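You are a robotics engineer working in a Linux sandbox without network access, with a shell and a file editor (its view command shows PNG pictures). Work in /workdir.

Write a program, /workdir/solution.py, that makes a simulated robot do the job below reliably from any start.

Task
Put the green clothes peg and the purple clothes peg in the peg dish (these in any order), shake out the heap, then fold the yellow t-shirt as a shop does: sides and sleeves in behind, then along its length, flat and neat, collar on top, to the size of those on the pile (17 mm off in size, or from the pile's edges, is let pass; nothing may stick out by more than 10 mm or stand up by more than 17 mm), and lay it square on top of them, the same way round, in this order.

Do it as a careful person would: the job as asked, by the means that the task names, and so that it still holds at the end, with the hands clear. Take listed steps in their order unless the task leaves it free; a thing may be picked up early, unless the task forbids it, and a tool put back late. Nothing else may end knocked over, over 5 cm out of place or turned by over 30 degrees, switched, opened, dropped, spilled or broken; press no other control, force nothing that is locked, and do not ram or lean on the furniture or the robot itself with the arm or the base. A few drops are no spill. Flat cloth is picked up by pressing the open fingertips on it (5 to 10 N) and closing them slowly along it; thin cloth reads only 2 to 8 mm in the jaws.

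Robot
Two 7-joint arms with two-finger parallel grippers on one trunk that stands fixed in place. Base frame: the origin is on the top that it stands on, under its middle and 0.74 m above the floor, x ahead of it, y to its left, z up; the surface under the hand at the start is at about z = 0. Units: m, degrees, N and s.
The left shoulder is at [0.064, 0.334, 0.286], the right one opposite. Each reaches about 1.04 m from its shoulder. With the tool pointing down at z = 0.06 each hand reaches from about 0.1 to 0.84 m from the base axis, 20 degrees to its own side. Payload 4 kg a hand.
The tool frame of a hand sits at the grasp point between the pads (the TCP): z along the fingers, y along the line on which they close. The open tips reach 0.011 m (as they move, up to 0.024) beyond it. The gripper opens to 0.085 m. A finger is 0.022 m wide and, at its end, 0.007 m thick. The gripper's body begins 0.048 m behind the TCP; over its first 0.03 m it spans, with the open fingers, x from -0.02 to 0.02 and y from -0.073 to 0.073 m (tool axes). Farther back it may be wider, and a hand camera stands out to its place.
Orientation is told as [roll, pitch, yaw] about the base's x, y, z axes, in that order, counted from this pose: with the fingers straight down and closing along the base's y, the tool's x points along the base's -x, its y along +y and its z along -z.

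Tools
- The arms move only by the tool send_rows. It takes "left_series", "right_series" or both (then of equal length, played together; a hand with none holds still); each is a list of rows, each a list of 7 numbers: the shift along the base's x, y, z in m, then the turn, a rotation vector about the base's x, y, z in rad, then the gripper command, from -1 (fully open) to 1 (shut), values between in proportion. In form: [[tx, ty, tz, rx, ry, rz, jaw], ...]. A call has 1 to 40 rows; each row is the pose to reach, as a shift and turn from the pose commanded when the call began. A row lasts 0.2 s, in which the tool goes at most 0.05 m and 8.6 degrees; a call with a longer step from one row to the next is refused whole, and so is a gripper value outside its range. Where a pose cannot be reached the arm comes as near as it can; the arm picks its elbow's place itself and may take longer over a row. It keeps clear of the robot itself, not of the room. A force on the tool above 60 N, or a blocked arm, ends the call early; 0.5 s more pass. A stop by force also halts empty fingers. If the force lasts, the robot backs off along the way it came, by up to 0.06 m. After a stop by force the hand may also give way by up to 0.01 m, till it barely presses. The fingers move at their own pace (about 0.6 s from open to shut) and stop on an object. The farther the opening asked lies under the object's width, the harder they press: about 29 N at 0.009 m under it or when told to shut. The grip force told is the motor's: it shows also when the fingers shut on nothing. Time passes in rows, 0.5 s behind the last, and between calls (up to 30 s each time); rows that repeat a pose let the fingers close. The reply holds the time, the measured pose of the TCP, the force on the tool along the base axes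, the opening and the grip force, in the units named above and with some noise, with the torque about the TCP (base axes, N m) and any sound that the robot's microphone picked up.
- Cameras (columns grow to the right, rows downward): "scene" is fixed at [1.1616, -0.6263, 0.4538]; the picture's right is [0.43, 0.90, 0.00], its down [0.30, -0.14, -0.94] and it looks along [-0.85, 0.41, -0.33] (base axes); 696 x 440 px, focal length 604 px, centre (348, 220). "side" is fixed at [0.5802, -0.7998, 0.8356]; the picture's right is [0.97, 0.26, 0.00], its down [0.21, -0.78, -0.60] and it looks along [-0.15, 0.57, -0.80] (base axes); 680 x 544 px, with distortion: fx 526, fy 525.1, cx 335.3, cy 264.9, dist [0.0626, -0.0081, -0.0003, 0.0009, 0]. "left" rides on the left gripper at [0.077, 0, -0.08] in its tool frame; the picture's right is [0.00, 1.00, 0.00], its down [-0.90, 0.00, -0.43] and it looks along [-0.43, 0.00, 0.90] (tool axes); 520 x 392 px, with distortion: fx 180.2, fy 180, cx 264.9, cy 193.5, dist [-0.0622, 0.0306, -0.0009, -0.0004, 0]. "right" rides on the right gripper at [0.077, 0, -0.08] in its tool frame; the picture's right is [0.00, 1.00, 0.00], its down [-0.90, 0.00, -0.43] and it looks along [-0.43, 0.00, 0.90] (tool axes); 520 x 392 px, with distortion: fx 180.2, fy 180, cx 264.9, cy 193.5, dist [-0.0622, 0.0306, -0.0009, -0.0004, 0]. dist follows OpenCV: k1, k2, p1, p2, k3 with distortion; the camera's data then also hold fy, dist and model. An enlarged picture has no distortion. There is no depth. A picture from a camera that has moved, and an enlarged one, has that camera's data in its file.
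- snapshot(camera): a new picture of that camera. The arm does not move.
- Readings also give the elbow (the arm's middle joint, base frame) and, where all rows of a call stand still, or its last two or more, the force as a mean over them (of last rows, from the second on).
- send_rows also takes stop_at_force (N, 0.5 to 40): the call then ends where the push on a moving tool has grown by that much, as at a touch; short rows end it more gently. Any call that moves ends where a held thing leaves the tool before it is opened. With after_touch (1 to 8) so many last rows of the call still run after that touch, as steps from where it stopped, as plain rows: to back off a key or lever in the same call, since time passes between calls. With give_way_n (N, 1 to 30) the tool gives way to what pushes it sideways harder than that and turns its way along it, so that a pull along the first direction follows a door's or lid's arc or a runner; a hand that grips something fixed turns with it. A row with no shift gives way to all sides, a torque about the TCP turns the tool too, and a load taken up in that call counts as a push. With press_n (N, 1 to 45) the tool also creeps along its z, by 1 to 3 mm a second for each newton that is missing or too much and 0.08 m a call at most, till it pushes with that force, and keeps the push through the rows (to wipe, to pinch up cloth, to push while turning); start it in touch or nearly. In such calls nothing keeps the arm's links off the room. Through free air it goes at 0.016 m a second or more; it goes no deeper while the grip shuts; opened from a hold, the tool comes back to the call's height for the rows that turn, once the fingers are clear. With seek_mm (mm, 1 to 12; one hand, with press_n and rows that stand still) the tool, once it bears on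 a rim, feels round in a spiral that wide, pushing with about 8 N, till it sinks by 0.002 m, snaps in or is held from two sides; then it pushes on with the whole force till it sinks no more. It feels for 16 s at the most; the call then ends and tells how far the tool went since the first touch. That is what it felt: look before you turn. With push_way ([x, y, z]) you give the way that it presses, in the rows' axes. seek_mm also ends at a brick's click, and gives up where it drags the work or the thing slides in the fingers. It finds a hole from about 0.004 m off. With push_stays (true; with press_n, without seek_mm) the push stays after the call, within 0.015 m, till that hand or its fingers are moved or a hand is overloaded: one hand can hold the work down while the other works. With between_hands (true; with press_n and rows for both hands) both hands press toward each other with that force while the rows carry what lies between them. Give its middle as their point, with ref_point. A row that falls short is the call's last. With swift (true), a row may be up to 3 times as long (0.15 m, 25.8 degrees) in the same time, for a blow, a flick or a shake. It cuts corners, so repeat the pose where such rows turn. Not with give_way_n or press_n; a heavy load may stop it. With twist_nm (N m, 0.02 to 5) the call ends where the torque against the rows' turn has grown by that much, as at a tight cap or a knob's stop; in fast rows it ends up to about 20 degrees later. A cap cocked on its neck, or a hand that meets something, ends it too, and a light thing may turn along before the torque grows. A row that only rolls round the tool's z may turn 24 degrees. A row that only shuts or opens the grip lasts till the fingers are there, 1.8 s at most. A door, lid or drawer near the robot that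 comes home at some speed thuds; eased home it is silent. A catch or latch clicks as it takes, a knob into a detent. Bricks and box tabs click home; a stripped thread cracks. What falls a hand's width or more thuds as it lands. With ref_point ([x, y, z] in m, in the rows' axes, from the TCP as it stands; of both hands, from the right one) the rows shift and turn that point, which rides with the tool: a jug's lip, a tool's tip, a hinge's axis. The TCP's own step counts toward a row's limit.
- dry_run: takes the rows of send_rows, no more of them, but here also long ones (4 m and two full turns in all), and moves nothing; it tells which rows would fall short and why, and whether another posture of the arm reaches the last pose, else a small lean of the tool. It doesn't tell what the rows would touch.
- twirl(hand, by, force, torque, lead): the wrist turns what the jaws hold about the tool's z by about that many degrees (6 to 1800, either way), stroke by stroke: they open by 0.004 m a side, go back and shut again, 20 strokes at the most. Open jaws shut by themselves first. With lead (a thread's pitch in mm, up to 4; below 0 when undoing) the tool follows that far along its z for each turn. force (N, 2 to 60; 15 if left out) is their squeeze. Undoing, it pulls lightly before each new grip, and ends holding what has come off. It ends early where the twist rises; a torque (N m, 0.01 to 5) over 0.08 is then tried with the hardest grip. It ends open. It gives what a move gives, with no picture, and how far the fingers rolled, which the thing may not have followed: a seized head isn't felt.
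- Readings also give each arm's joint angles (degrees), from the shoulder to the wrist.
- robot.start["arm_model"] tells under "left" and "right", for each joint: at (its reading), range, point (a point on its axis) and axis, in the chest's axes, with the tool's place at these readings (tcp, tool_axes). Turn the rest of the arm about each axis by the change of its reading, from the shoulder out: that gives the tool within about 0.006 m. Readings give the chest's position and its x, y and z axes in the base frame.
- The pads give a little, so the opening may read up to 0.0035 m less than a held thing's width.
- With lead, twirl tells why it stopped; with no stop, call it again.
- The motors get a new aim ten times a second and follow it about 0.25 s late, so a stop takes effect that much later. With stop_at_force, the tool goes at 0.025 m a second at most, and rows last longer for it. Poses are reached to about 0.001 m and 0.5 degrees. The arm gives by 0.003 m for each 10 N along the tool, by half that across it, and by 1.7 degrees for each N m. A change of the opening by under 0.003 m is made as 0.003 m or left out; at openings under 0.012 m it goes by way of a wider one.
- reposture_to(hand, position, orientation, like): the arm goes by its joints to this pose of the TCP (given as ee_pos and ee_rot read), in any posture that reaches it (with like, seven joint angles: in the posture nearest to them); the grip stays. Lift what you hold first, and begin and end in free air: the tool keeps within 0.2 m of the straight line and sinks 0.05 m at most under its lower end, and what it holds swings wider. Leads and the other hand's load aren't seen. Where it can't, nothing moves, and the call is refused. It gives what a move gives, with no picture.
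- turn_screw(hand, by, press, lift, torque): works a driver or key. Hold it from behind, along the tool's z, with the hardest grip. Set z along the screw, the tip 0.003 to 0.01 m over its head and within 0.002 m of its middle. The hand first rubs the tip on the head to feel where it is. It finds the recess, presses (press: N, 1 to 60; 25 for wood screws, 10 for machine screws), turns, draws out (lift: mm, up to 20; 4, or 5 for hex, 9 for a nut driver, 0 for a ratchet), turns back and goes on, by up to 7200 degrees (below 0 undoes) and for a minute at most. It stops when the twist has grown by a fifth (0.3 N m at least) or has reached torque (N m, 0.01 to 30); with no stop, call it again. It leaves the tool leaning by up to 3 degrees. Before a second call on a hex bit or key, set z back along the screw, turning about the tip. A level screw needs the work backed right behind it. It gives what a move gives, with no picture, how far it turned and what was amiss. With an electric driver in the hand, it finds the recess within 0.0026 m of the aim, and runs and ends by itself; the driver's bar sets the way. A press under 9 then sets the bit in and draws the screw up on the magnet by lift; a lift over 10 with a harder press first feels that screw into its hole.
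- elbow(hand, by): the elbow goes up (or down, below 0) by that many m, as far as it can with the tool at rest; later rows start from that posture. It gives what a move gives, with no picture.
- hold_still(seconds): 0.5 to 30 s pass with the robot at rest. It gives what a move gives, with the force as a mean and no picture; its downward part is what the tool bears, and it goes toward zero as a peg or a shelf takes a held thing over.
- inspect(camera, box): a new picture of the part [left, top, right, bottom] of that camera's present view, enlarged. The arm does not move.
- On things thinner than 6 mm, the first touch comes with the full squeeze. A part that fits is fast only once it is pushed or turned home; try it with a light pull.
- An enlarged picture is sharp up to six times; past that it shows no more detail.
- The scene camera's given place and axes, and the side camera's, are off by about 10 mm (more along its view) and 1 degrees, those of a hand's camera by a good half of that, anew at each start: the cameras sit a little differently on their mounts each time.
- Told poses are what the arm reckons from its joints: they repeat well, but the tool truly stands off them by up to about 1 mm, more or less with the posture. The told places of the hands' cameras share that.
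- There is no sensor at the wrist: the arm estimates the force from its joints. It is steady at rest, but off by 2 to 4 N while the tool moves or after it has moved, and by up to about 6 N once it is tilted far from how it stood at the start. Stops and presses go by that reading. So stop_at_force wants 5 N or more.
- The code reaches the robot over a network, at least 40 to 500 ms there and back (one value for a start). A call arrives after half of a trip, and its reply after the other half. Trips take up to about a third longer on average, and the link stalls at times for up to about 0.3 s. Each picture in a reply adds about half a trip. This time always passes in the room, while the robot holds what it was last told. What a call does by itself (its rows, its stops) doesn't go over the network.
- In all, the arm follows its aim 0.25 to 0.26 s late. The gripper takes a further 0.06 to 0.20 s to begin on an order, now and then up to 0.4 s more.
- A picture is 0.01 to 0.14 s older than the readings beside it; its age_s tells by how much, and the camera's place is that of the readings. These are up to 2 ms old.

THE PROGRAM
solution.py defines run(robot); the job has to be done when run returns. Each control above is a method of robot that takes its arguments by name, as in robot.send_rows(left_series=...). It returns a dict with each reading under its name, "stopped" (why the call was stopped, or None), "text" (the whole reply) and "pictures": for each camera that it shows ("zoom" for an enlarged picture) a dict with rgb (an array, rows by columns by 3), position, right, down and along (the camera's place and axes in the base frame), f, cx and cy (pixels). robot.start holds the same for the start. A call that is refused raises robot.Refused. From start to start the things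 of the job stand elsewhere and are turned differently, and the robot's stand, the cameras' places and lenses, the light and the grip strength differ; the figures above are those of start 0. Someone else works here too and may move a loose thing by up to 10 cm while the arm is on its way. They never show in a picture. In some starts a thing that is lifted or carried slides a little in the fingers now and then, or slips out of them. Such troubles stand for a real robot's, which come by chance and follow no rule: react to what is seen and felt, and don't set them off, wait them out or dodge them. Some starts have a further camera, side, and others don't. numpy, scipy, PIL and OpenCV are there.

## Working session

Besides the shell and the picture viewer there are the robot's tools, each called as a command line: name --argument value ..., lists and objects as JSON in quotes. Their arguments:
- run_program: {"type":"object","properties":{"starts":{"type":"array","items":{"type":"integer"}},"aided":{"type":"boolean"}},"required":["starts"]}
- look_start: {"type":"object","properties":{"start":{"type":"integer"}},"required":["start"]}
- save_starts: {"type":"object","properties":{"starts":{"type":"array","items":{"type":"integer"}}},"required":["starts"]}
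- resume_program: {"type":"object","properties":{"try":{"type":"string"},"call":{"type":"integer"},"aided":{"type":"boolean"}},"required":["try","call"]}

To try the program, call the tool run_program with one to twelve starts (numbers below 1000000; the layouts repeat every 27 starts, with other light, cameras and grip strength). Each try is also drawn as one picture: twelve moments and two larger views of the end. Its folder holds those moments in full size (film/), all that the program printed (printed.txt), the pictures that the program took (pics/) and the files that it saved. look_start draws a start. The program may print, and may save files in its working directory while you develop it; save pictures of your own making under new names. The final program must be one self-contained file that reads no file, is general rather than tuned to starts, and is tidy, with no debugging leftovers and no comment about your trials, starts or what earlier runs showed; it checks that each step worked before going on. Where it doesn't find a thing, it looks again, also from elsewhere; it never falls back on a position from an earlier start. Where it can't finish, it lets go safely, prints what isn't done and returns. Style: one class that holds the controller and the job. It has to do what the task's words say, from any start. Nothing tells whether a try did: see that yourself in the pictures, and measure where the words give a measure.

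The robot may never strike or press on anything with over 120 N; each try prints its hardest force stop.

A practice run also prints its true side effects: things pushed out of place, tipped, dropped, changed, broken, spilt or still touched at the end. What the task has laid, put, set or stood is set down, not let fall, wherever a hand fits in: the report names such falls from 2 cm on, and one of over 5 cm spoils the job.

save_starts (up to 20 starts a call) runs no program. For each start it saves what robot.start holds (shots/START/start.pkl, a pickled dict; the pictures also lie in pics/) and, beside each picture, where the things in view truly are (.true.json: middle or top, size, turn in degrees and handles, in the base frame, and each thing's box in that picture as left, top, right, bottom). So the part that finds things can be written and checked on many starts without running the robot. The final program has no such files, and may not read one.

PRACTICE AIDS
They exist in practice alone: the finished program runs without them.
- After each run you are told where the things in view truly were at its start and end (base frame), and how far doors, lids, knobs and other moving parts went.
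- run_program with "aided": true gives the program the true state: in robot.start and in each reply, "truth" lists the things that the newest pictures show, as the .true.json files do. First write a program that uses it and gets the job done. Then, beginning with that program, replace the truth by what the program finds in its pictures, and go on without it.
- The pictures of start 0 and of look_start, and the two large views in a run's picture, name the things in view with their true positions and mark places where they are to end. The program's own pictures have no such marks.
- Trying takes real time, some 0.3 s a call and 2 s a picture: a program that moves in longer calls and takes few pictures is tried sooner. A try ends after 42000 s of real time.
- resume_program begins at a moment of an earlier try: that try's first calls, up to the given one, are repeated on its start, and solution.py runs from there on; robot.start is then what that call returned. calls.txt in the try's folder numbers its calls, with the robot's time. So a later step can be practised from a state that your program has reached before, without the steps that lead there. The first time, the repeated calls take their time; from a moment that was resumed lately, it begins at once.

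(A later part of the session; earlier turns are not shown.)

run_program --starts '[0,2,4,5,7,8,13,19,20,21,24,26]' --aided true

```text
start 0: the program ran to its end; ended at 21 s after 10 calls; force stops 0; side effects: none; picture: runs/004_start0/film.png
truly, at the start (base frame, m): green clothes peg middle [0.28, -0.494, 0.021], turned -51.0 degrees; peg dish top [0.375, -0.613, 0.016], turned 129.0 degrees; purple clothes peg middle [0.311, -0.533, 0.021], turned -51.0 degrees; yellow t-shirt middle [0.709, -0.103, 0.032], its own corners (two of the hem, then the upper outer ends) [[0.66, -0.165, 0.001], [0.702, -0.106, 0.001], [0.816, -0.132, 0.001], [0.615, -0.093, 0.001]], the middle of its top edge [0.782, -0.056, 0.005], 20% lying open; folded blue t-shirt middle [0.482, -0.457, 0.043], turned -51.0 degrees; folded red t-shirt middle [0.49, -0.455, 0.022], turned -52.0 degrees; laundry board middle [0.441, -0.487, 0.006], turned -51.0 degrees; peg dish middle [0.375, -0.613, 0.027], turned -51.0 degrees
truly, at the end (base frame, m): green clothes peg middle [0.28, -0.494, 0.021], turned -51.0 degrees; peg dish top [0.375, -0.613, 0.016], turned 129.0 degrees; purple clothes peg middle [0.311, -0.533, 0.021], turned -51.0 degrees; yellow t-shirt middle [0.709, -0.103, 0.032], its own corners (two of the hem, then the upper outer ends) [[0.66, -0.165, 0.001], [0.702, -0.106, 0.001], [0.816, -0.132, 0.001], [0.615, -0.093, 0.001]], the middle of its top edge [0.782, -0.056, 0.005], 20% lying open; folded blue t-shirt middle [0.482, -0.457, 0.043], turned -51.0 degrees; folded red t-shirt middle [0.49, -0.455, 0.022], turned -52.0 degrees; laundry board middle [0.441, -0.487, 0.006], turned -51.0 degrees; peg dish middle [0.375, -0.613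, 0.027], turned -51.0 degrees
wall 17021.812148332596 2
left 12.3 [8.4, 3.5, 3.9, 85.8, -0.3, 90.6, -94.6] [0.4002, 0.2999, 0.4002] [0.1, -0.1, -89.9] 40.21230125427246
right 15.8 [12.7, 3.2, 8.6, 86.2, -0.6, 90.4, -94.0] [0.3995, -0.2997, 0.3998] [-0.2, -0.1, 90.1] 53.221078634262085
[62s t=17.3] right [0.4508, -0.3834, 0.3201] [0.1, -0.2, 90.0] F[-1.6, -1.0, 2.5] gap 0.0852 gf 0.1 
[3.2, 12.0, 14.2, 90.8, -3.2, 77.8, -78.6]
[75s t=20.4] right [0.4505, -0.3828, 0.2497] [0.3, -0.1, -180.0] F[-0.4, 0.0, 2.1] gap 0.0852 gf 0.0 
[-7.1, 15.1, 0.8, 99.9, 0.1, 65.1, 7.8]
wall 17099.69232392311

start 2: the program ran to its end; ended at 22 s after 10 calls; force stops 0; side effects: none; picture: runs/004_start2/film.png
truly, at the start (base frame, m): green clothes peg middle [0.277, -0.633, 0.021], turned -41.0 degrees; peg dish top [0.391, -0.733, 0.016], turned 139.0 degrees; purple clothes peg middle [0.314, -0.666, 0.021], turned -41.0 degrees; yellow t-shirt middle [0.688, -0.235, 0.032], its own corners (two of the hem, then the upper outer ends) [[0.624, -0.282, 0.001], [0.681, -0.235, 0.001], [0.784, -0.29, 0.001], [0.6, -0.201, 0.001]], the middle of its top edge [0.771, -0.207, 0.005], 21% lying open; peg dish middle [0.391, -0.733, 0.027], turned -41.0 degrees; laundry board middle [0.434, -0.598, 0.006], turned -41.0 degrees; folded blue t-shirt middle [0.47, -0.56, 0.043], turned -41.0 degrees; folded red t-shirt middle [0.473, -0.55, 0.022], turned -42.0 degrees
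truly, at the end (base frame, m): green clothes peg middle [0.277, -0.633, 0.021], turned -41.0 degrees; peg dish top [0.391, -0.733, 0.016], turned 139.0 degrees; purple clothes peg middle [0.314, -0.666, 0.021], turned -41.0 degrees; yellow t-shirt middle [0.688, -0.235, 0.032], its own corners (two of the hem, then the upper outer ends) [[0.624, -0.282, 0.001], [0.681, -0.235, 0.001], [0.784, -0.29, 0.001], [0.6, -0.201, 0.001]], the middle of its top edge [0.771, -0.207, 0.005], 21% lying open; folded blue t-shirt middle [0.47, -0.56, 0.043], turned -41.0 degrees; folded red t-shirt middle [0.473, -0.55, 0.022], turned -42.0 degrees; laundry board middle [0.434, -0.598, 0.006], turned -41.0 degrees; peg dish middle [0.391, -0.733, 0.027], turned -41.0 degrees
wall 17026.76523756981 2
left 12.6 [11.7, 3.4, 7.6, 85.9, -0.7, 90.6, -94.0] [0.3999, 0.2994, 0.3996] [0.0, -0.2, -90.1] 42.06841707229614
right 16.0 [0.6, 3.7, -4.9, 85.6, 0.5, 90.6, -95.4] [0.3997, -0.2995, 0.4001] [-0.1, 0.2, 90.1] 53.66443586349487
[64s t=18.8] right [0.4453, -0.515, 0.3198] [0.1, -0.1, 90.1] F[0.5, -0.5, -0.7] gap 0.0852 gf 0.0 
[-16.7, 16.4, 12.5, 84.8, -3.6, 79.2, -60.6]
[74s t=22.1] right [0.4456, -0.5146, 0.2496] [0.0, -0.4, 179.8] F[2.3, -0.4, -0.6] gap 0.0852 gf 0.0 
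[-27.9, 19.6, -3.1, 93.5, 1.3, 67.3, 24.2]
wall 17103.766481637955

start 4: the program ran to its end; ended at 21 s after 10 calls; force stops 0; side effects: none; picture: runs/004_start4/film.png
truly, at the start (base frame, m): green clothes peg middle [0.551, 0.18, 0.021], turned 44.0 degrees; peg dish top [0.662, 0.253, 0.016], turned 43.0 degrees; purple clothes peg middle [0.587, 0.215, 0.021], turned 44.0 degrees; yellow t-shirt middle [0.213, 0.629, 0.032], its own corners (two of the hem, then the upper outer ends) [[0.256, 0.563, 0.001], [0.214, 0.622, 0.001], [0.274, 0.721, 0.001], [0.174, 0.543, 0.001]], the middle of its top edge [0.191, 0.714, 0.005], 21% lying open; folded blue t-shirt middle [0.494, 0.378, 0.043], turned 45.0 degrees; folded red t-shirt middle [0.488, 0.382, 0.022], turned 44.0 degrees; laundry board middle [0.528, 0.339, 0.006], turned 44.0 degrees; peg dish middle [0.662, 0.253, 0.027], turned -137.0 degrees
truly, at the end (base frame, m): green clothes peg middle [0.551, 0.18, 0.021], turned 44.0 degrees; peg dish top [0.662, 0.253, 0.016], turned 43.0 degrees; purple clothes peg middle [0.587, 0.215, 0.021], turned 44.0 degrees; yellow t-shirt middle [0.213, 0.629, 0.032], its own corners (two of the hem, then the upper outer ends) [[0.256, 0.563, 0.001], [0.214, 0.622, 0.001], [0.274, 0.721, 0.001], [0.174, 0.543, 0.001]], the middle of its top edge [0.191, 0.714, 0.005], 21% lying open; folded blue t-shirt middle [0.494, 0.378, 0.043], turned 45.0 degrees; folded red t-shirt middle [0.488, 0.382, 0.022], turned 44.0 degrees; laundry board middle [0.528, 0.339, 0.006], turned 44.0 degrees; peg dish middle [0.662, 0.253, 0.027], turned -137.0 degrees
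wall 16956.840541362762 2
left 3.2 [7.9, 3.6, 3.5, 85.7, -0.3, 90.7, -94.4] [0.3999, 0.3, 0.4002] [0.0, -0.1, -90.1] 11.197073698043823
right 15.3 [11.6, 3.6, 7.4, 85.7, -0.5, 90.8, -94.2] [0.4002, -0.2998, 0.4001] [0.1, 0.0, 90.0] 56.91951513290405
[69s t=17.1] left [0.4559, 0.3602, 0.3193] [0.0, 0.0, -90.0] F[-0.6, -0.5, -0.7] gap 0.0851 gf 0.2 
[1.4, 12.3, 7.6, 90.3, -1.6, 77.6, -83.7]
[84s t=20.5] left [0.4561, 0.3596, 0.2496] [-0.1, 0.0, -179.9] F[-0.9, -1.4, 1.3] gap 0.0851 gf 0.0 
[-8.7, 15.6, -5.6, 99.3, 1.8, 65.1, 2.5]
wall 17045.061423540115

start 5: the program ran to its end; ended at 13 s after 10 calls; force stops 0; side effects: none; picture: runs/004_start5/film.png
truly, at the start (base frame, m): green clothes peg middle [0.671, 0.107, 0.021], turned 41.0 degrees; peg dish top [0.786, 0.207, 0.016], turned -139.0 degrees; purple clothes peg middle [0.709, 0.14, 0.021], turned 41.0 degrees; yellow t-shirt middle [0.25, 0.512, 0.032], its own corners (two of the hem, then the upper outer ends) [[0.309, 0.459, 0.001], [0.252, 0.505, 0.001], [0.286, 0.616, 0.001], [0.234, 0.419, 0.001]], the middle of its top edge [0.207, 0.588, 0.005], 21% lying open; folded blue t-shirt middle [0.626, 0.308, 0.043], turned 42.0 degrees; folded red t-shirt middle [0.622, 0.315, 0.022], turned 40.0 degrees
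truly, at the end (base frame, m): green clothes peg middle [0.671, 0.107, 0.021], turned 41.0 degrees; peg dish top [0.786, 0.207, 0.016], turned -139.0 degrees; purple clothes peg middle [0.709, 0.14, 0.021], turned 41.0 degrees; yellow t-shirt middle [0.25, 0.512, 0.032], its own corners (two of the hem, then the upper outer ends) [[0.309, 0.459, 0.001], [0.252, 0.505, 0.001], [0.286, 0.616, 0.001], [0.234, 0.419, 0.001]], the middle of its top edge [0.207, 0.588, 0.005], 21% lying open; folded blue t-shirt middle [0.626, 0.308, 0.043], turned 42.0 degrees; folded red t-shirt middle [0.622, 0.315, 0.022], turned 40.0 degrees; laundry board middle [0.658, 0.268, 0.006], turned 41.0 degrees; peg dish middle [0.786, 0.207, 0.027], turned 41.0 degrees
wall 16957.040328502655 2
left 3.2 [7.8, 3.5, 3.4, 85.7, -0.3, 90.7, -94.2] [0.4, 0.3002, 0.4005] [0.0, -0.1, -90.2] 12.39593768119812
right 6.6 [8.4, 3.6, 3.7, 85.6, -0.1, 90.8, -94.9] [0.4, -0.2994, 0.4007] [0.0, 0.1, 89.8] 26.06065273284912
[37s t=8.6] left [0.5491, 0.2699, 0.3194] [-0.1, 0.1, -89.7] F[0.4, -1.5, -1.4] gap 0.0851 gf 0.0 
[7.2, 25.5, 0.5, 71.2, -0.1, 83.4, -97.1]
[53s t=12.1] left [0.5484, 0.2702, 0.2494] [0.0, -0.2, -179.7] F[0.9, -2.5, -0.4] gap 0.0851 gf 0.1 
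[-4.2, 28.9, -17.8, 80.5, 9.0, 72.2, -14.6]
wall 17014.652376174927

start 7: the program ran to its end; ended at 32 s after 10 calls; force stops 0; side effects: none; picture: runs/004_start7/film.png
truly, at the start (base frame, m): green clothes peg middle [0.285, -0.321, 0.018], turned 142.0 degrees; peg dish top [0.458, -0.322, 0.016], turned 176.0 degrees; purple clothes peg middle [0.356, -0.314, 0.021], turned -4.0 degrees; yellow t-shirt middle [0.302, 0.253, 0.032], its own corners (two of the hem, then the upper outer ends) [[0.296, 0.174, 0.001], [0.298, 0.247, 0.001], [0.407, 0.288, 0.001], [0.218, 0.21, 0.001]], the middle of its top edge [0.337, 0.333, 0.005], 21% lying open; folded blue t-shirt middle [0.417, -0.137, 0.043], turned -4.0 degrees; peg dish middle [0.458, -0.322, 0.027], turned -4.0 degrees; laundry board middle [0.411, -0.188, 0.006], turned -4.0 degrees; folded red t-shirt middle [0.42, -0.13, 0.022], turned -5.0 degrees
truly, at the end (base frame, m): green clothes peg middle [0.285, -0.321, 0.018], turned 142.0 degrees; peg dish top [0.458, -0.322, 0.016], turned 176.0 degrees; purple clothes peg middle [0.356, -0.314, 0.021], turned -4.0 degrees; yellow t-shirt middle [0.302, 0.253, 0.032], its own corners (two of the hem, then the upper outer ends) [[0.296, 0.174, 0.001], [0.298, 0.247, 0.001], [0.407, 0.288, 0.001], [0.218, 0.21, 0.001]], the middle of its top edge [0.337, 0.333, 0.005], 21% lying open; folded blue t-shirt middle [0.417, -0.137, 0.043], turned -4.0 degrees; folded red t-shirt middle [0.42, -0.13, 0.022], turned -5.0 degrees; laundry board middle [0.411, -0.188, 0.006], turned -4.0 degrees; peg dish middle [0.458, -0.322, 0.027], turned -4.0 degrees
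wall 17025.360857486725 2
left 12.4 [5.0, 3.7, 0.3, 85.7, -0.1, 90.6, -94.8] [0.4002, 0.2998, 0.3998] [0.0, -0.1, -89.9] 41.26396346092224
right 24.5 [10.7, 3.5, 6.5, 85.9, -0.6, 90.6, -94.0] [0.3998, -0.3001, 0.3998] [0.0, -0.2, 90.1] 70.7973804473877
[79s t=27.2] right [0.3374, -0.1155, 0.3201] [-0.1, 0.2, 90.1] F[-1.0, -0.8, 0.9] gap 0.0852 gf 0.1 
[24.1, 6.9, -15.3, 97.1, 2.0, 76.4, -129.7]
[98s t=31.4] right [0.3378, -0.1151, 0.2504] [0.0, 0.1, 179.8] F[-3.0, -0.8, 0.8] gap 0.0852 gf 0.1 
[17.0, 11.0, -24.3, 106.4, 5.1, 63.5, -43.3]
wall 17125.585296869278

start 8: the program ran to its end; ended at 25 s after 10 calls; force stops 0; side effects: none; picture: runs/004_start8/film.png
truly, at the start (base frame, m): green clothes peg middle [0.604, 0.275, 0.021], turned 37.0 degrees; peg dish top [0.727, 0.353, 0.016], turned 42.0 degrees; purple clothes peg middle [0.644, 0.305, 0.021], turned 37.0 degrees; yellow t-shirt middle [0.251, 0.692, 0.032], its own corners (two of the hem, then the upper outer ends) [[0.32, 0.653, 0.001], [0.255, 0.686, 0.001], [0.263, 0.802, 0.001], [0.256, 0.598, 0.001]], the middle of its top edge [0.193, 0.757, 0.005], 21% lying open; folded blue t-shirt middle [0.573, 0.479, 0.043], turned 37.0 degrees; folded red t-shirt middle [0.573, 0.488, 0.022], turned 36.0 degrees; laundry board middle [0.602, 0.436, 0.006], turned 37.0 degrees; peg dish middle [0.727, 0.353, 0.027], turned -138.0 degrees
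truly, at the end (base frame, m): green clothes peg middle [0.604, 0.275, 0.021], turned 37.0 degrees; peg dish top [0.727, 0.353, 0.016], turned 42.0 degrees; purple clothes peg middle [0.644, 0.305, 0.021], turned 37.0 degrees; yellow t-shirt middle [0.251, 0.692, 0.032], its own corners (two of the hem, then the upper outer ends) [[0.32, 0.653, 0.001], [0.255, 0.686, 0.001], [0.263, 0.802, 0.001], [0.256, 0.598, 0.001]], the middle of its top edge [0.193, 0.757, 0.005], 21% lying open; folded blue t-shirt middle [0.573, 0.479, 0.043], turned 37.0 degrees; folded red t-shirt middle [0.573, 0.488, 0.022], turned 36.0 degrees; laundry board middle [0.602, 0.436, 0.006], turned 37.0 degrees; peg dish middle [0.727, 0.353, 0.027], turned -138.0 degrees
wall 16954.887072086334 2
left 4.2 [12.2, 3.5, 8.2, 86.0, -0.7, 90.7, -94.0] [0.3995, 0.3003, 0.3997] [0.0, -0.2, -89.9] 16.32508897781372
right 16.4 [12.3, 3.4, 8.1, 85.9, -0.4, 90.6, -94.1] [0.4001, -0.3003, 0.4] [-0.1, 0.0, 90.1] 61.324742555618286
[79s t=19.6] left [0.5067, 0.4407, 0.3199] [0.1, 0.1, -90.0] F[0.1, 0.8, -0.4] gap 0.0853 gf 0.0 
[-3.5, 20.8, 15.7, 78.9, -5.5, 81.0, -70.9]
[98s t=24.1] left [0.5069, 0.4403, 0.2495] [-0.1, -0.1, 179.8] F[0.3, -0.5, 0.2] gap 0.0853 gf 0.2 
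[-15.6, 23.5, -2.4, 87.5, 1.2, 69.0, 13.2]
wall 17059.420137166977

start 13: the program ran to its end; ended at 23 s after 10 calls; force stops 0; side effects: none; picture: runs/004_start13/film.png
truly, at the start (base frame, m): green clothes peg middle [0.606, -0.342, 0.018], turned 154.0 degrees; peg dish top [0.77, -0.314, 0.016], turned -179.0 degrees; purple clothes peg middle [0.688, -0.342, 0.018], turned 152.0 degrees; yellow t-shirt middle [0.663, 0.222, 0.032], its own corners (two of the hem, then the upper outer ends) [[0.683, 0.145, 0.001], [0.661, 0.215, 0.001], [0.751, 0.289, 0.001], [0.598, 0.153, 0.001]], the middle of its top edge [0.67, 0.309, 0.005], 21% lying open
truly, at the end (base frame, m): green clothes peg middle [0.606, -0.342, 0.018], turned 154.0 degrees; peg dish top [0.77, -0.314, 0.016], turned -179.0 degrees; purple clothes peg middle [0.688, -0.342, 0.018], turned 152.0 degrees; yellow t-shirt middle [0.663, 0.222, 0.032], its own corners (two of the hem, then the upper outer ends) [[0.683, 0.145, 0.001], [0.661, 0.215, 0.001], [0.751, 0.289, 0.001], [0.598, 0.153, 0.001]], the middle of its top edge [0.67, 0.309, 0.005], 21% lying open; folded blue t-shirt middle [0.711, -0.134, 0.043], turned 2.0 degrees; folded red t-shirt middle [0.708, -0.124, 0.022], turned 1.0 degrees; laundry board middle [0.71, -0.185, 0.006], turned 1.0 degrees; peg dish middle [0.77, -0.314, 0.027], turned 1.0 degrees
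wall 17030.814968824387 2
left 12.7 [4.3, 3.7, -0.7, 85.6, 0.1, 90.6, -95.0] [0.4005, 0.3, 0.3998] [0.1, 0.1, -89.9] 45.646031856536865
right 16.0 [1.6, 3.7, -3.6, 85.7, 0.4, 90.6, -95.5] [0.3997, -0.3, 0.4002] [-0.1, 0.2, 89.7] 54.81470227241516
[64s t=19.1] right [0.6792, -0.1443, 0.3195] [0.1, -0.2, 90.1] F[-0.3, -2.2, -0.7] gap 0.0852 gf 0.0 
[16.5, 57.6, 0.7, 10.3, -0.9, 112.1, -106.4]
[74s t=22.4] right [0.6797, -0.1444, 0.2496] [0.0, -0.3, -179.6] F[-0.3, -2.5, 1.2] gap 0.0852 gf 0.0 
[13.9, 53.1, -9.8, 33.8, 7.7, 93.7, -18.9]
wall 17107.28151679039

start 19: the program ran to its end; ended at 23 s after 10 calls; force stops 0; side effects: none; picture: runs/004_start19/film.png
truly, at the start (base frame, m): green clothes peg middle [0.097, -0.573, 0.021], turned -55.0 degrees; peg dish top [0.184, -0.698, 0.016], turned 125.0 degrees; purple clothes peg middle [0.136, -0.623, 0.018], turned 98.0 degrees; yellow t-shirt middle [0.577, -0.284, 0.032], its own corners (two of the hem, then the upper outer ends) [[0.543, -0.356, 0.001], [0.57, -0.288, 0.001], [0.687, -0.286, 0.001], [0.483, -0.296, 0.001]], the middle of its top edge [0.636, -0.22, 0.005], 20% lying open; peg dish middle [0.184, -0.698, 0.027], turned -55.0 degrees; laundry board middle [0.258, -0.577, 0.006], turned -55.0 degrees; folded blue t-shirt middle [0.302, -0.55, 0.043], turned -55.0 degrees; folded red t-shirt middle [0.311, -0.549, 0.022], turned -56.0 degrees
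truly, at the end (base frame, m): green clothes peg middle [0.097, -0.573, 0.021], turned -55.0 degrees; peg dish top [0.184, -0.698, 0.016], turned 125.0 degrees; purple clothes peg middle [0.136, -0.623, 0.018], turned 98.0 degrees; yellow t-shirt middle [0.577, -0.284, 0.032], its own corners (two of the hem, then the upper outer ends) [[0.543, -0.356, 0.001], [0.57, -0.288, 0.001], [0.687, -0.286, 0.001], [0.483, -0.296, 0.001]], the middle of its top edge [0.636, -0.22, 0.005], 20% lying open; folded blue t-shirt middle [0.302, -0.55, 0.043], turned -55.0 degrees; folded red t-shirt middle [0.311, -0.549, 0.022], turned -56.0 degrees; laundry board middle [0.258, -0.577, 0.006], turned -55.0 degrees; peg dish middle [0.184, -0.698, 0.027], turned -55.0 degrees
wall 16956.53275322914 2
left 12.7 [9.1, 3.4, 4.7, 86.0, -0.3, 90.4, -94.3] [0.3999, 0.3001, 0.3996] [0.2, -0.1, -90.1] 46.141249656677246
right 17.3 [-0.6, 3.9, -6.1, 85.4, 0.5, 90.7, -95.4] [0.3998, -0.2996, 0.4001] [0.0, 0.1, 90.1] 66.14540123939514
[79s t=19.5] right [0.2895, -0.5045, 0.3201] [0.0, 0.0, 90.0] F[1.5, -0.2, -0.3] gap 0.0853 gf 0.1 
[-21.0, -2.7, 15.8, 106.7, 0.7, 75.9, -53.4]
[94s t=22.6] right [0.2902, -0.5046, 0.2493] [0.0, -0.3, 179.9] F[1.9, 0.6, 1.0] gap 0.0853 gf 0.1 
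[-20.4, 1.3, 17.4, 116.8, -0.2, 62.2, 37.7]
wall 17053.22467637062

start 20: the program ran to its end; ended at 22 s after 10 calls; force stops 0; side effects: none; picture: runs/004_start20/film.png
truly, at the start (base frame, m): green clothes peg middle [0.097, -0.642, 0.018], turned -66.0 degrees; peg dish top [0.212, -0.704, 0.016], turned 144.0 degrees; purple clothes peg middle [0.154, -0.649, 0.018], turned 129.0 degrees; yellow t-shirt middle [0.544, -0.288, 0.032], its own corners (two of the hem, then the upper outer ends) [[0.49, -0.346, 0.001], [0.537, -0.29, 0.001], [0.648, -0.327, 0.001], [0.452, -0.269, 0.001]], the middle of its top edge [0.622, -0.248, 0.005], 21% lying open; folded blue t-shirt middle [0.275, -0.525, 0.043], turned -35.0 degrees; folded red t-shirt middle [0.275, -0.513, 0.022], turned -37.0 degrees; laundry board middle [0.243, -0.566, 0.006], turned -36.0 degrees; peg dish middle [0.212, -0.704, 0.027], turned -36.0 degrees
truly, at the end (base frame, m): green clothes peg middle [0.097, -0.642, 0.018], turned -66.0 degrees; peg dish top [0.212, -0.704, 0.016], turned 144.0 degrees; purple clothes peg middle [0.154, -0.649, 0.018], turned 129.0 degrees; yellow t-shirt middle [0.544, -0.288, 0.032], its own corners (two of the hem, then the upper outer ends) [[0.49, -0.346, 0.001], [0.537, -0.29, 0.001], [0.648, -0.327, 0.001], [0.452, -0.269, 0.001]], the middle of its top edge [0.622, -0.248, 0.005], 21% lying open; folded blue t-shirt middle [0.275, -0.525, 0.043], turned -35.0 degrees; folded red t-shirt middle [0.275, -0.513, 0.022], turned -37.0 degrees; laundry board middle [0.243, -0.566, 0.006], turned -36.0 degrees; peg dish middle [0.212, -0.704, 0.027], turned -36.0 degrees
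wall 16955.09823489189 2
left 12.5 [8.3, 3.8, 3.7, 85.6, -0.1, 90.8, -94.3] [0.4004, 0.3002, 0.3997] [-0.1, 0.1, -90.3] 44.99652814865112
right 16.0 [7.7, 3.4, 2.9, 85.9, 0.0, 90.6, -94.8] [0.3995, -0.2994, 0.4002] [-0.2, 0.2, 90.0] 60.76785707473755
[74s t=18.3] right [0.2908, -0.523, 0.3195] [0.2, -0.3, 90.2] F[-0.1, 0.3, -0.1] gap 0.0853 gf 0.2 
[-14.2, -1.1, 25.7, 105.2, 0.4, 76.1, -50.0]
[90s t=21.8] right [0.2908, -0.5235, 0.25] [0.2, -0.3, -179.9] F[-1.3, -2.1, 0.6] gap 0.0853 gf 0.0 
[-16.2, 2.8, 25.0, 115.2, -0.9, 62.4, 41.6]
wall 17049.747001886368

start 21: the program ran to its end; ended at 31 s after 10 calls; force stops 0; side effects: none; picture: runs/004_start21/film.png
truly, at the start (base frame, m): green clothes peg middle [0.32, -0.32, 0.021], turned 8.0 degrees; peg dish top [0.471, -0.299, 0.016], turned -172.0 degrees; purple clothes peg middle [0.37, -0.313, 0.021], turned 8.0 degrees; yellow t-shirt middle [0.296, 0.229, 0.032], its own corners (two of the hem, then the upper outer ends) [[0.313, 0.151, 0.001], [0.294, 0.221, 0.001], [0.386, 0.292, 0.001], [0.229, 0.163, 0.001]], the middle of its top edge [0.306, 0.315, 0.005], 21% lying open; folded blue t-shirt middle [0.391, -0.127, 0.043], turned 9.0 degrees; peg dish middle [0.471, -0.299, 0.027], turned 8.0 degrees; laundry board middle [0.396, -0.178, 0.006], turned 8.0 degrees; folded red t-shirt middle [0.383, -0.118, 0.022], turned 7.0 degrees
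truly, at the end (base frame, m): green clothes peg middle [0.32, -0.32, 0.021], turned 8.0 degrees; peg dish top [0.471, -0.299, 0.016], turned -172.0 degrees; purple clothes peg middle [0.37, -0.313, 0.021], turned 8.0 degrees; yellow t-shirt middle [0.296, 0.229, 0.032], its own corners (two of the hem, then the upper outer ends) [[0.313, 0.151, 0.001], [0.294, 0.221, 0.001], [0.386, 0.292, 0.001], [0.229, 0.163, 0.001]], the middle of its top edge [0.306, 0.315, 0.005], 21% lying open; folded blue t-shirt middle [0.391, -0.127, 0.043], turned 9.0 degrees; folded red t-shirt middle [0.383, -0.118, 0.022], turned 7.0 degrees; laundry board middle [0.396, -0.178, 0.006], turned 8.0 degrees; peg dish middle [0.471, -0.299, 0.027], turned 8.0 degrees
wall 17025.453319072723 2
left 12.0 [3.3, 3.6, -1.6, 85.7, 0.1, 90.5, -94.9] [0.3999, 0.3001, 0.3995] [0.1, 0.0, -90.0] 42.746952056884766
right 24.0 [10.6, 3.3, 6.1, 86.0, -0.2, 90.5, -94.4] [0.3998, -0.2997, 0.4002] [-0.2, 0.2, 90.2] 72.88875150680542
[81s t=26.6] right [0.3441, -0.1241, 0.3197] [0.2, -0.2, 90.0] F[-2.7, 0.5, 0.3] gap 0.0853 gf 0.0 
[23.3, 6.8, -13.8, 97.1, 1.3, 76.3, -127.2]
[91s t=30.5] right [0.3448, -0.1234, 0.2495] [0.2, -0.3, 179.9] F[-0.9, -0.8, -0.8] gap 0.0853 gf 0.0 
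[16.3, 11.4, -23.0, 106.1, 4.9, 63.9, -41.3]
wall 17119.770455360413

start 24: the program ran to its end; ended at 14 s after 10 calls; force stops 0; side effects: none; picture: runs/004_start24/film.png
truly, at the start (base frame, m): green clothes peg middle [0.695, 0.113, 0.021], turned 44.0 degrees; peg dish top [0.803, 0.22, 0.016], turned -136.0 degrees; purple clothes peg middle [0.739, 0.13, 0.018], turned -156.0 degrees; yellow t-shirt middle [0.313, 0.542, 0.032], its own corners (two of the hem, then the upper outer ends) [[0.368, 0.484, 0.001], [0.315, 0.535, 0.001], [0.358, 0.643, 0.001], [0.289, 0.451, 0.001]], the middle of its top edge [0.277, 0.621, 0.005], 21% lying open; folded blue t-shirt middle [0.637, 0.311, 0.043], turned 45.0 degrees; folded red t-shirt middle [0.631, 0.315, 0.022], turned 44.0 degrees; laundry board middle [0.672, 0.273, 0.006], turned 44.0 degrees
truly, at the end (base frame, m): green clothes peg middle [0.695, 0.113, 0.021], turned 44.0 degrees; peg dish top [0.803, 0.22, 0.016], turned -136.0 degrees; purple clothes peg middle [0.739, 0.13, 0.018], turned -156.0 degrees; yellow t-shirt middle [0.313, 0.542, 0.032], its own corners (two of the hem, then the upper outer ends) [[0.368, 0.484, 0.001], [0.315, 0.535, 0.001], [0.358, 0.643, 0.001], [0.289, 0.451, 0.001]], the middle of its top edge [0.277, 0.621, 0.005], 21% lying open; folded blue t-shirt middle [0.637, 0.311, 0.043], turned 45.0 degrees; folded red t-shirt middle [0.631, 0.315, 0.022], turned 44.0 degrees; laundry board middle [0.672, 0.273, 0.006], turned 44.0 degrees; peg dish middle [0.803, 0.22, 0.027], turned 44.0 degrees
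wall 16956.880398988724 2
left 3.8 [12.1, 3.5, 7.9, 85.8, -0.5, 90.8, -94.1] [0.4001, 0.2998, 0.4001] [-0.1, 0.0, -90.1] 15.021702527999878
right 7.1 [8.6, 3.5, 4.1, 85.8, -0.3, 90.7, -94.4] [0.3995, -0.2997, 0.4004] [0.0, -0.1, 90.2] 28.716398000717163
[43s t=10.1] left [0.5898, 0.2742, 0.3205] [-0.1, 0.0, -90.0] F[0.8, 1.0, 1.9] gap 0.0853 gf 0.0 
[10.4, 31.3, 8.8, 61.6, -4.6, 87.4, -92.7]
[62s t=13.8] left [0.5889, 0.2746, 0.2505] [0.2, -0.1, 179.9] F[0.5, -0.7, 1.0] gap 0.0853 gf 0.1 
[-0.3, 33.4, -10.8, 71.5, 5.9, 75.6, -10.2]
wall 17023.831121206284

start 26: the program ran to its end; ended at 33 s after 10 calls; force stops 0; side effects: none; picture: runs/004_start26/film.png
truly, at the start (base frame, m): green clothes peg middle [0.252, -0.296, 0.018], turned 133.0 degrees; peg dish top [0.422, -0.315, 0.016], turned 169.0 degrees; purple clothes peg middle [0.322, -0.296, 0.021], turned -11.0 degrees; yellow t-shirt middle [0.297, 0.238, 0.032], its own corners (two of the hem, then the upper outer ends) [[0.313, 0.16, 0.001], [0.295, 0.23, 0.001], [0.388, 0.3, 0.001], [0.229, 0.173, 0.001]], the middle of its top edge [0.308, 0.324, 0.005], 21% lying open; peg dish middle [0.422, -0.315, 0.027], turned -11.0 degrees; folded blue t-shirt middle [0.402, -0.127, 0.043], turned -10.0 degrees; laundry board middle [0.39, -0.177, 0.006], turned -11.0 degrees; folded red t-shirt middle [0.408, -0.12, 0.022], turned -12.0 degrees
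truly, at the end (base frame, m): green clothes peg middle [0.252, -0.296, 0.018], turned 133.0 degrees; peg dish top [0.422, -0.315, 0.016], turned 169.0 degrees; purple clothes peg middle [0.322, -0.296, 0.021], turned -11.0 degrees; yellow t-shirt middle [0.297, 0.238, 0.032], its own corners (two of the hem, then the upper outer ends) [[0.313, 0.16, 0.001], [0.295, 0.23, 0.001], [0.388, 0.3, 0.001], [0.229, 0.173, 0.001]], the middle of its top edge [0.308, 0.324, 0.005], 21% lying open; folded blue t-shirt middle [0.402, -0.127, 0.043], turned -10.0 degrees; folded red t-shirt middle [0.408, -0.12, 0.022], turned -12.0 degrees; laundry board middle [0.39, -0.177, 0.006], turned -11.0 degrees; peg dish middle [0.422, -0.315, 0.027], turned -11.0 degrees
wall 17025.19301891327 2
left 12.8 [7.3, 3.7, 2.7, 85.6, -0.1, 90.9, -94.5] [0.4, 0.2999, 0.4003] [-0.1, 0.0, -90.1] 44.9839870929718
right 25.1 [7.8, 3.5, 3.4, 85.8, -0.3, 90.6, -94.4] [0.3999, -0.3004, 0.4005] [-0.1, -0.1, 90.0] 76.58753108978271
[86s t=28.2] right [0.314, -0.1088, 0.3192] [0.0, 0.0, 90.0] F[0.4, -0.7, 0.5] gap 0.0853 gf 0.1 
[27.8, 4.9, -14.2, 99.4, 1.3, 75.9, -132.3]
[97s t=32.7] right [0.3129, -0.1085, 0.2498] [0.4, 0.0, -179.9] F[-0.4, -0.5, 0.2] gap 0.0853 gf 0.0 
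[22.3, 9.1, -21.8, 108.6, 4.1, 63.3, -45.6]
wall 17125.201069116592
```

```bash
cd /workdir; cat > dev/base.py <<'E'
import numpy as np, cv2, time, os, sys
from scipy.spatial.transform import Rotation as Rot
HANDS=('left','right')
SH={'left':np.array([.06,.33]),'right':np.array([.06,-.33])}
def az(h,p): d=np.array(p[:2])-SH[h]; return np.degrees(np.arctan2(d[1],d[0]))
def like(h,p,yaw):
    a=az(h,p); rel=(yaw-a)%360
    return [float(x) for x in ([-a,15,0,90,0,75,180-rel] if h=='left' else [a,15,0,90,0,75,rel-180])]
def rot(q): return Rot.from_rotvec([q[3],q[4],0],degrees=True)*Rot.from_euler('z',q[5],degrees=True)
def unit(v): v=np.array(v,float); return v/np.linalg.norm(v)
def ang(v): return np.degrees(np.arctan2(v[1],v[0]))
def dirv(a): return np.array([np.cos(np.radians(a)),np.sin(np.radians(a))])
def ext(g): return float(np.interp(g,[0,.02,.04,.06,.085],[.0243,.0236,.0215,.0179,.011]))
class Base:
    def __init__(s,robot):
        s.robot=robot; s.last=s.seen=robot.start; s.q={}; s.t0=time.time()
        for h in HANDS:
            s.q[h]=np.zeros(7); s.sync(h); g=s.last[h+'_finger_gap']; s.q[h][6]=0 if s.last[h+'_grasp_force']>10 else g
    def sync(s,h):
        R=Rot.from_euler('xyz',s.last[h+'_ee_rot'],degrees=True); z=R.apply([0,0,1])
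        ax=np.cross([0,0,1],z); n=np.linalg.norm(ax); lean=ax/max(n,1e-9)*np.arctan2(n,z[2])
        yaw=(Rot.from_rotvec(lean).inv()*R).as_euler('xyz',degrees=True)[2]
        j=s.last[h+'_joint angles']; p=s.last[h+'_ee_pos']
        est=az(h,p)+(180-j[6] if h=='left' else 180+j[6])
        yaw+=360*np.round((est-yaw)/360)
        s.q[h][:6]=[*p,*np.degrees(lean[:2]),yaw]
    def truth(s,name='yellow t-shirt'):
        t=s.seen.get('truth')
        if isinstance(t,dict): t=t.get('things')
        for x in t or []:
            if x['name']==name and 'centre' in x: return x
    def log(s,tag,hands=HANDS):
        r=s.last
        print(f"[{time.time()-s.t0:.0f}s t={r['time']}] {tag}",*[f"{h[0]} {r[h+'_ee_pos']} F{r[h+'_wrist_force']} g{r[h+'_finger_gap']}/{r[h+'_grasp_force']}" for h in hands],r['stopped'] or '',flush=True)
    def move(s,segs,tag='',step=0.048,turn=8.2,**kw):
        """segs: list of dict(left=q,right=q,n=rows); q may be dict of changes"""
        if kw.get('swift'): step,turn=step*3,turn*3
        hands=[h for h in HANDS if any(h in g for g in segs)]
        cur={h:s.q[h].copy() for h in hands}; rows={h:[] for h in hands}
        for g in segs:
            new={h:s.goal(cur[h],g.get(h)) for h in hands}; n=g.get('n',1)
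            for h in hands:
                d=new[h]-cur[h]
                n=max(n,int(np.ceil(np.linalg.norm(d[:3])/g.get('step',step)-1e-9)),int(np.ceil(np.linalg.norm(d[3:6])/turn-1e-9)))
            for h in hands:
                for k in range(1,n+1):
                    q=cur[h]+(new[h]-cur[h])*k/n
                    if not g.get('ramp'): q[6]=new[h][6]
                    rows[h].append(q)
            cur=new
        N=len(rows[hands[0]])
        for a in range(0,N,40):
            args={h+'_series':[[*map(float,q[:3]-s.q[h][:3]),*map(float,(rot(q)*rot(s.q[h]).inv()).as_rotvec()),float(np.clip(1-2*q[6]/.085,-1,1))] for q in rows[h][a:a+40]] for h in hands}
            s.last=r=s.robot.send_rows(**args,**kw)
            for h in hands:
                s.q[h]=rows[h][a:a+40][-1].copy(); err=np.linalg.norm(s.q[h][:3]-r[h+'_ee_pos'])
                if r['stopped'] or 'press_n' in kw or err>0.012:
                    if err>0.012: print('  off by',h,round(err,3),r['text'][:200] if not r['stopped'] else '')
                    s.sync(h)
            s.log(tag,hands)
            if r['stopped']: break
        return r
    def goal(s,q,c):
        q=q.copy()
        if c is None: return q
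        for k,v in c.items():
            if k=='p': q[:len(v)]=v
            elif k=='d': q[:len(v)]+=v
            elif k=='z': q[2]=v
            elif k=='lean': q[3:5]=v
            elif k=='yaw': q[5]=v
            elif k=='gap': q[6]=v
        return q
    def yaw_for(s,h,p,close_dir,prefer):
        a=az(h,p); c=[close_dir-90+180*k for k in range(-3,5)]
        c=[y for y in c if 15<y-a<345]
        return min(c,key=lambda y:abs(y-prefer))
    def home(s):
        for h,p,yaw in (('left',[0.40,0.30,0.35],270),('right',[0.40,-0.30,0.35],90)):
            s.last=s.robot.reposture_to(hand=h,position=p,orientation=[0,0,(yaw+180)%360-180],like=like(h,p,yaw)); s.sync(h)
    def snap(s,c):
        r=s.robot.snapshot(camera=c); s.seen=r; return r['pictures'][c]
    def zoom(s,c,box):
        r=s.robot.inspect(camera=c,box=[int(b) for b in box]); s.seen=r; return r['pictures']['zoom']
    def tell(s):
        t=s.truth()
        if t: print('   T',{k:t[k] for k in('own_corners','neck','lies_open','top_z')},flush=True)
E
cat > dev/e1.py <<'E'
def pinch(b,pts,dirs,gap,prefer,press=7,z0=0.003):
    yaw={h:b.yaw_for(h,pts[h],dirs[h],prefer[h]) for h in pts}
    b.move([{h:dict(p=[*pts[h],max(0.16,b.q[h][2]-0.15)],yaw=yaw[h],gap=gap,lean=[0,0]) for h in pts},{h:dict(z=0.06) for h in pts},
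            dict({h:dict(z=ext(gap)+z0) for h in pts},step=0.015)],'down')
    b.move([dict({h:dict(d=[0,0,-0.0005]) for h in pts},n=3),dict({h:dict(gap=0,d=[0,0,0.002]) for h in pts},n=6,ramp=True),dict({h:dict(d=[0,0,0.0005]) for h in pts},n=2)],'pinch',press_n=press)
def run(robot):
    V=(int(os.getcwd().split('start')[-1])//27)%6
    b=Base(robot); y=b.truth(); oc=np.array(y['own_corners'])[:,:2]; c=np.array(y['centre'][:2]); b.home()
    if V==0:
        b.move([dict(left=dict(p=[c[0],c[1]-0.03,0.25]))]); b.zoom('left',[200,70,330,170]); b.zoom('left',[230,60,320,130]); b.zoom('left',[230,120,320,190])
    C,D=oc[2],oc[3]; u=unit(C-D)
    pts={'left':C-u*0.015,'right':D+u*0.015}
    along=V in(1,3,5)
    dirs={h:ang(u)+(0 if along else 90) for h in HANDS}
    gap=0.035 if along else 0.045
    pinch(b,pts,dirs,gap,{'left':ang(u)+180 if not along else 270,'right':ang(u)+ (0 if not along else 90)})
    b.snap('left'); b.snap('right')
    m=np.array([0.45,0.12]); Z=0.52
    yl,yr=(270,90) if not along else (360-15,180-15)
    if along: yl=b.q['left'][5]+60; yr=b.q['right'][5]+60
    mid=(pts['left']+pts['right'])/2
    b.move([dict(left=dict(p=[*(mid+u*0.14),0.2]),right=dict(p=[*(mid-u*0.14),0.2])),
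            dict(left=dict(p=[m[0],m[1]+0.2,Z],yaw=min(yl,330)),right=dict(p=[m[0],m[1]-0.2,Z],yaw=yr))],'lift')
    b.snap('side'); b.tell()
    b.move([dict(left=dict(d=[0,0.1,0]),right=dict(d=[0,-0.1,0]))],'stretch',stop_at_force=6)
    print('span',np.linalg.norm(b.q['left'][:3]-b.q['right'][:3]))
    b.snap('side'); b.tell()
    both=lambda d,n=1:dict(left=dict(d=d),right=dict(d=d),n=n)
    segs=[dict(left=dict(d=[0,-0.012,0]),right=dict(d=[0,0.012,0]))]
    if V in(0,1): segs+=[both([0,0,-0.1]),both([0,0,0]),both([0,0,0.1]),both([0,0,0])]*3
    elif V in(2,3): segs+=[both([-0.12,0,0]),both([0,0,0]),both([0.12,0,0]),both([0,0,0])]*3
    else: segs+=[both([-0.1,0,-0.08]),both([0.1,0,0.08])]*4
    b.move(segs+[both([0,0,0],3)],'shake',swift=True)
    b.snap('side'); b.snap('scene'); b.tell()
    b.move([both([0.10,0.03,-0.04]),both([-0.02,0,-0.1]),both([-0.20,0,-0.32]),both([-0.02,0,-0.028])],'lay')
    b.move([dict(left=dict(gap=0.04,d=[0,0,0.002]),right=dict(gap=0.04,d=[0,0,0.002]),n=3),both([0,0,0.1]),
            dict(left=dict(p=[0.44,0.15,0.42],yaw=180,gap=0.085),right=dict(p=[0.35,-0.3,0.3]))],'clear')
    b.snap('side'); b.tell(); b.zoom('left',[110,10,420,240]); b.zoom('left',[190,10,340,125]); b.zoom('left',[190,115,340,230])
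    b.last=robot.hold_still(seconds=1.0); b.log('still')
E
cat dev/base.py dev/e1.py > solution.py
```

```text
(no output)
```

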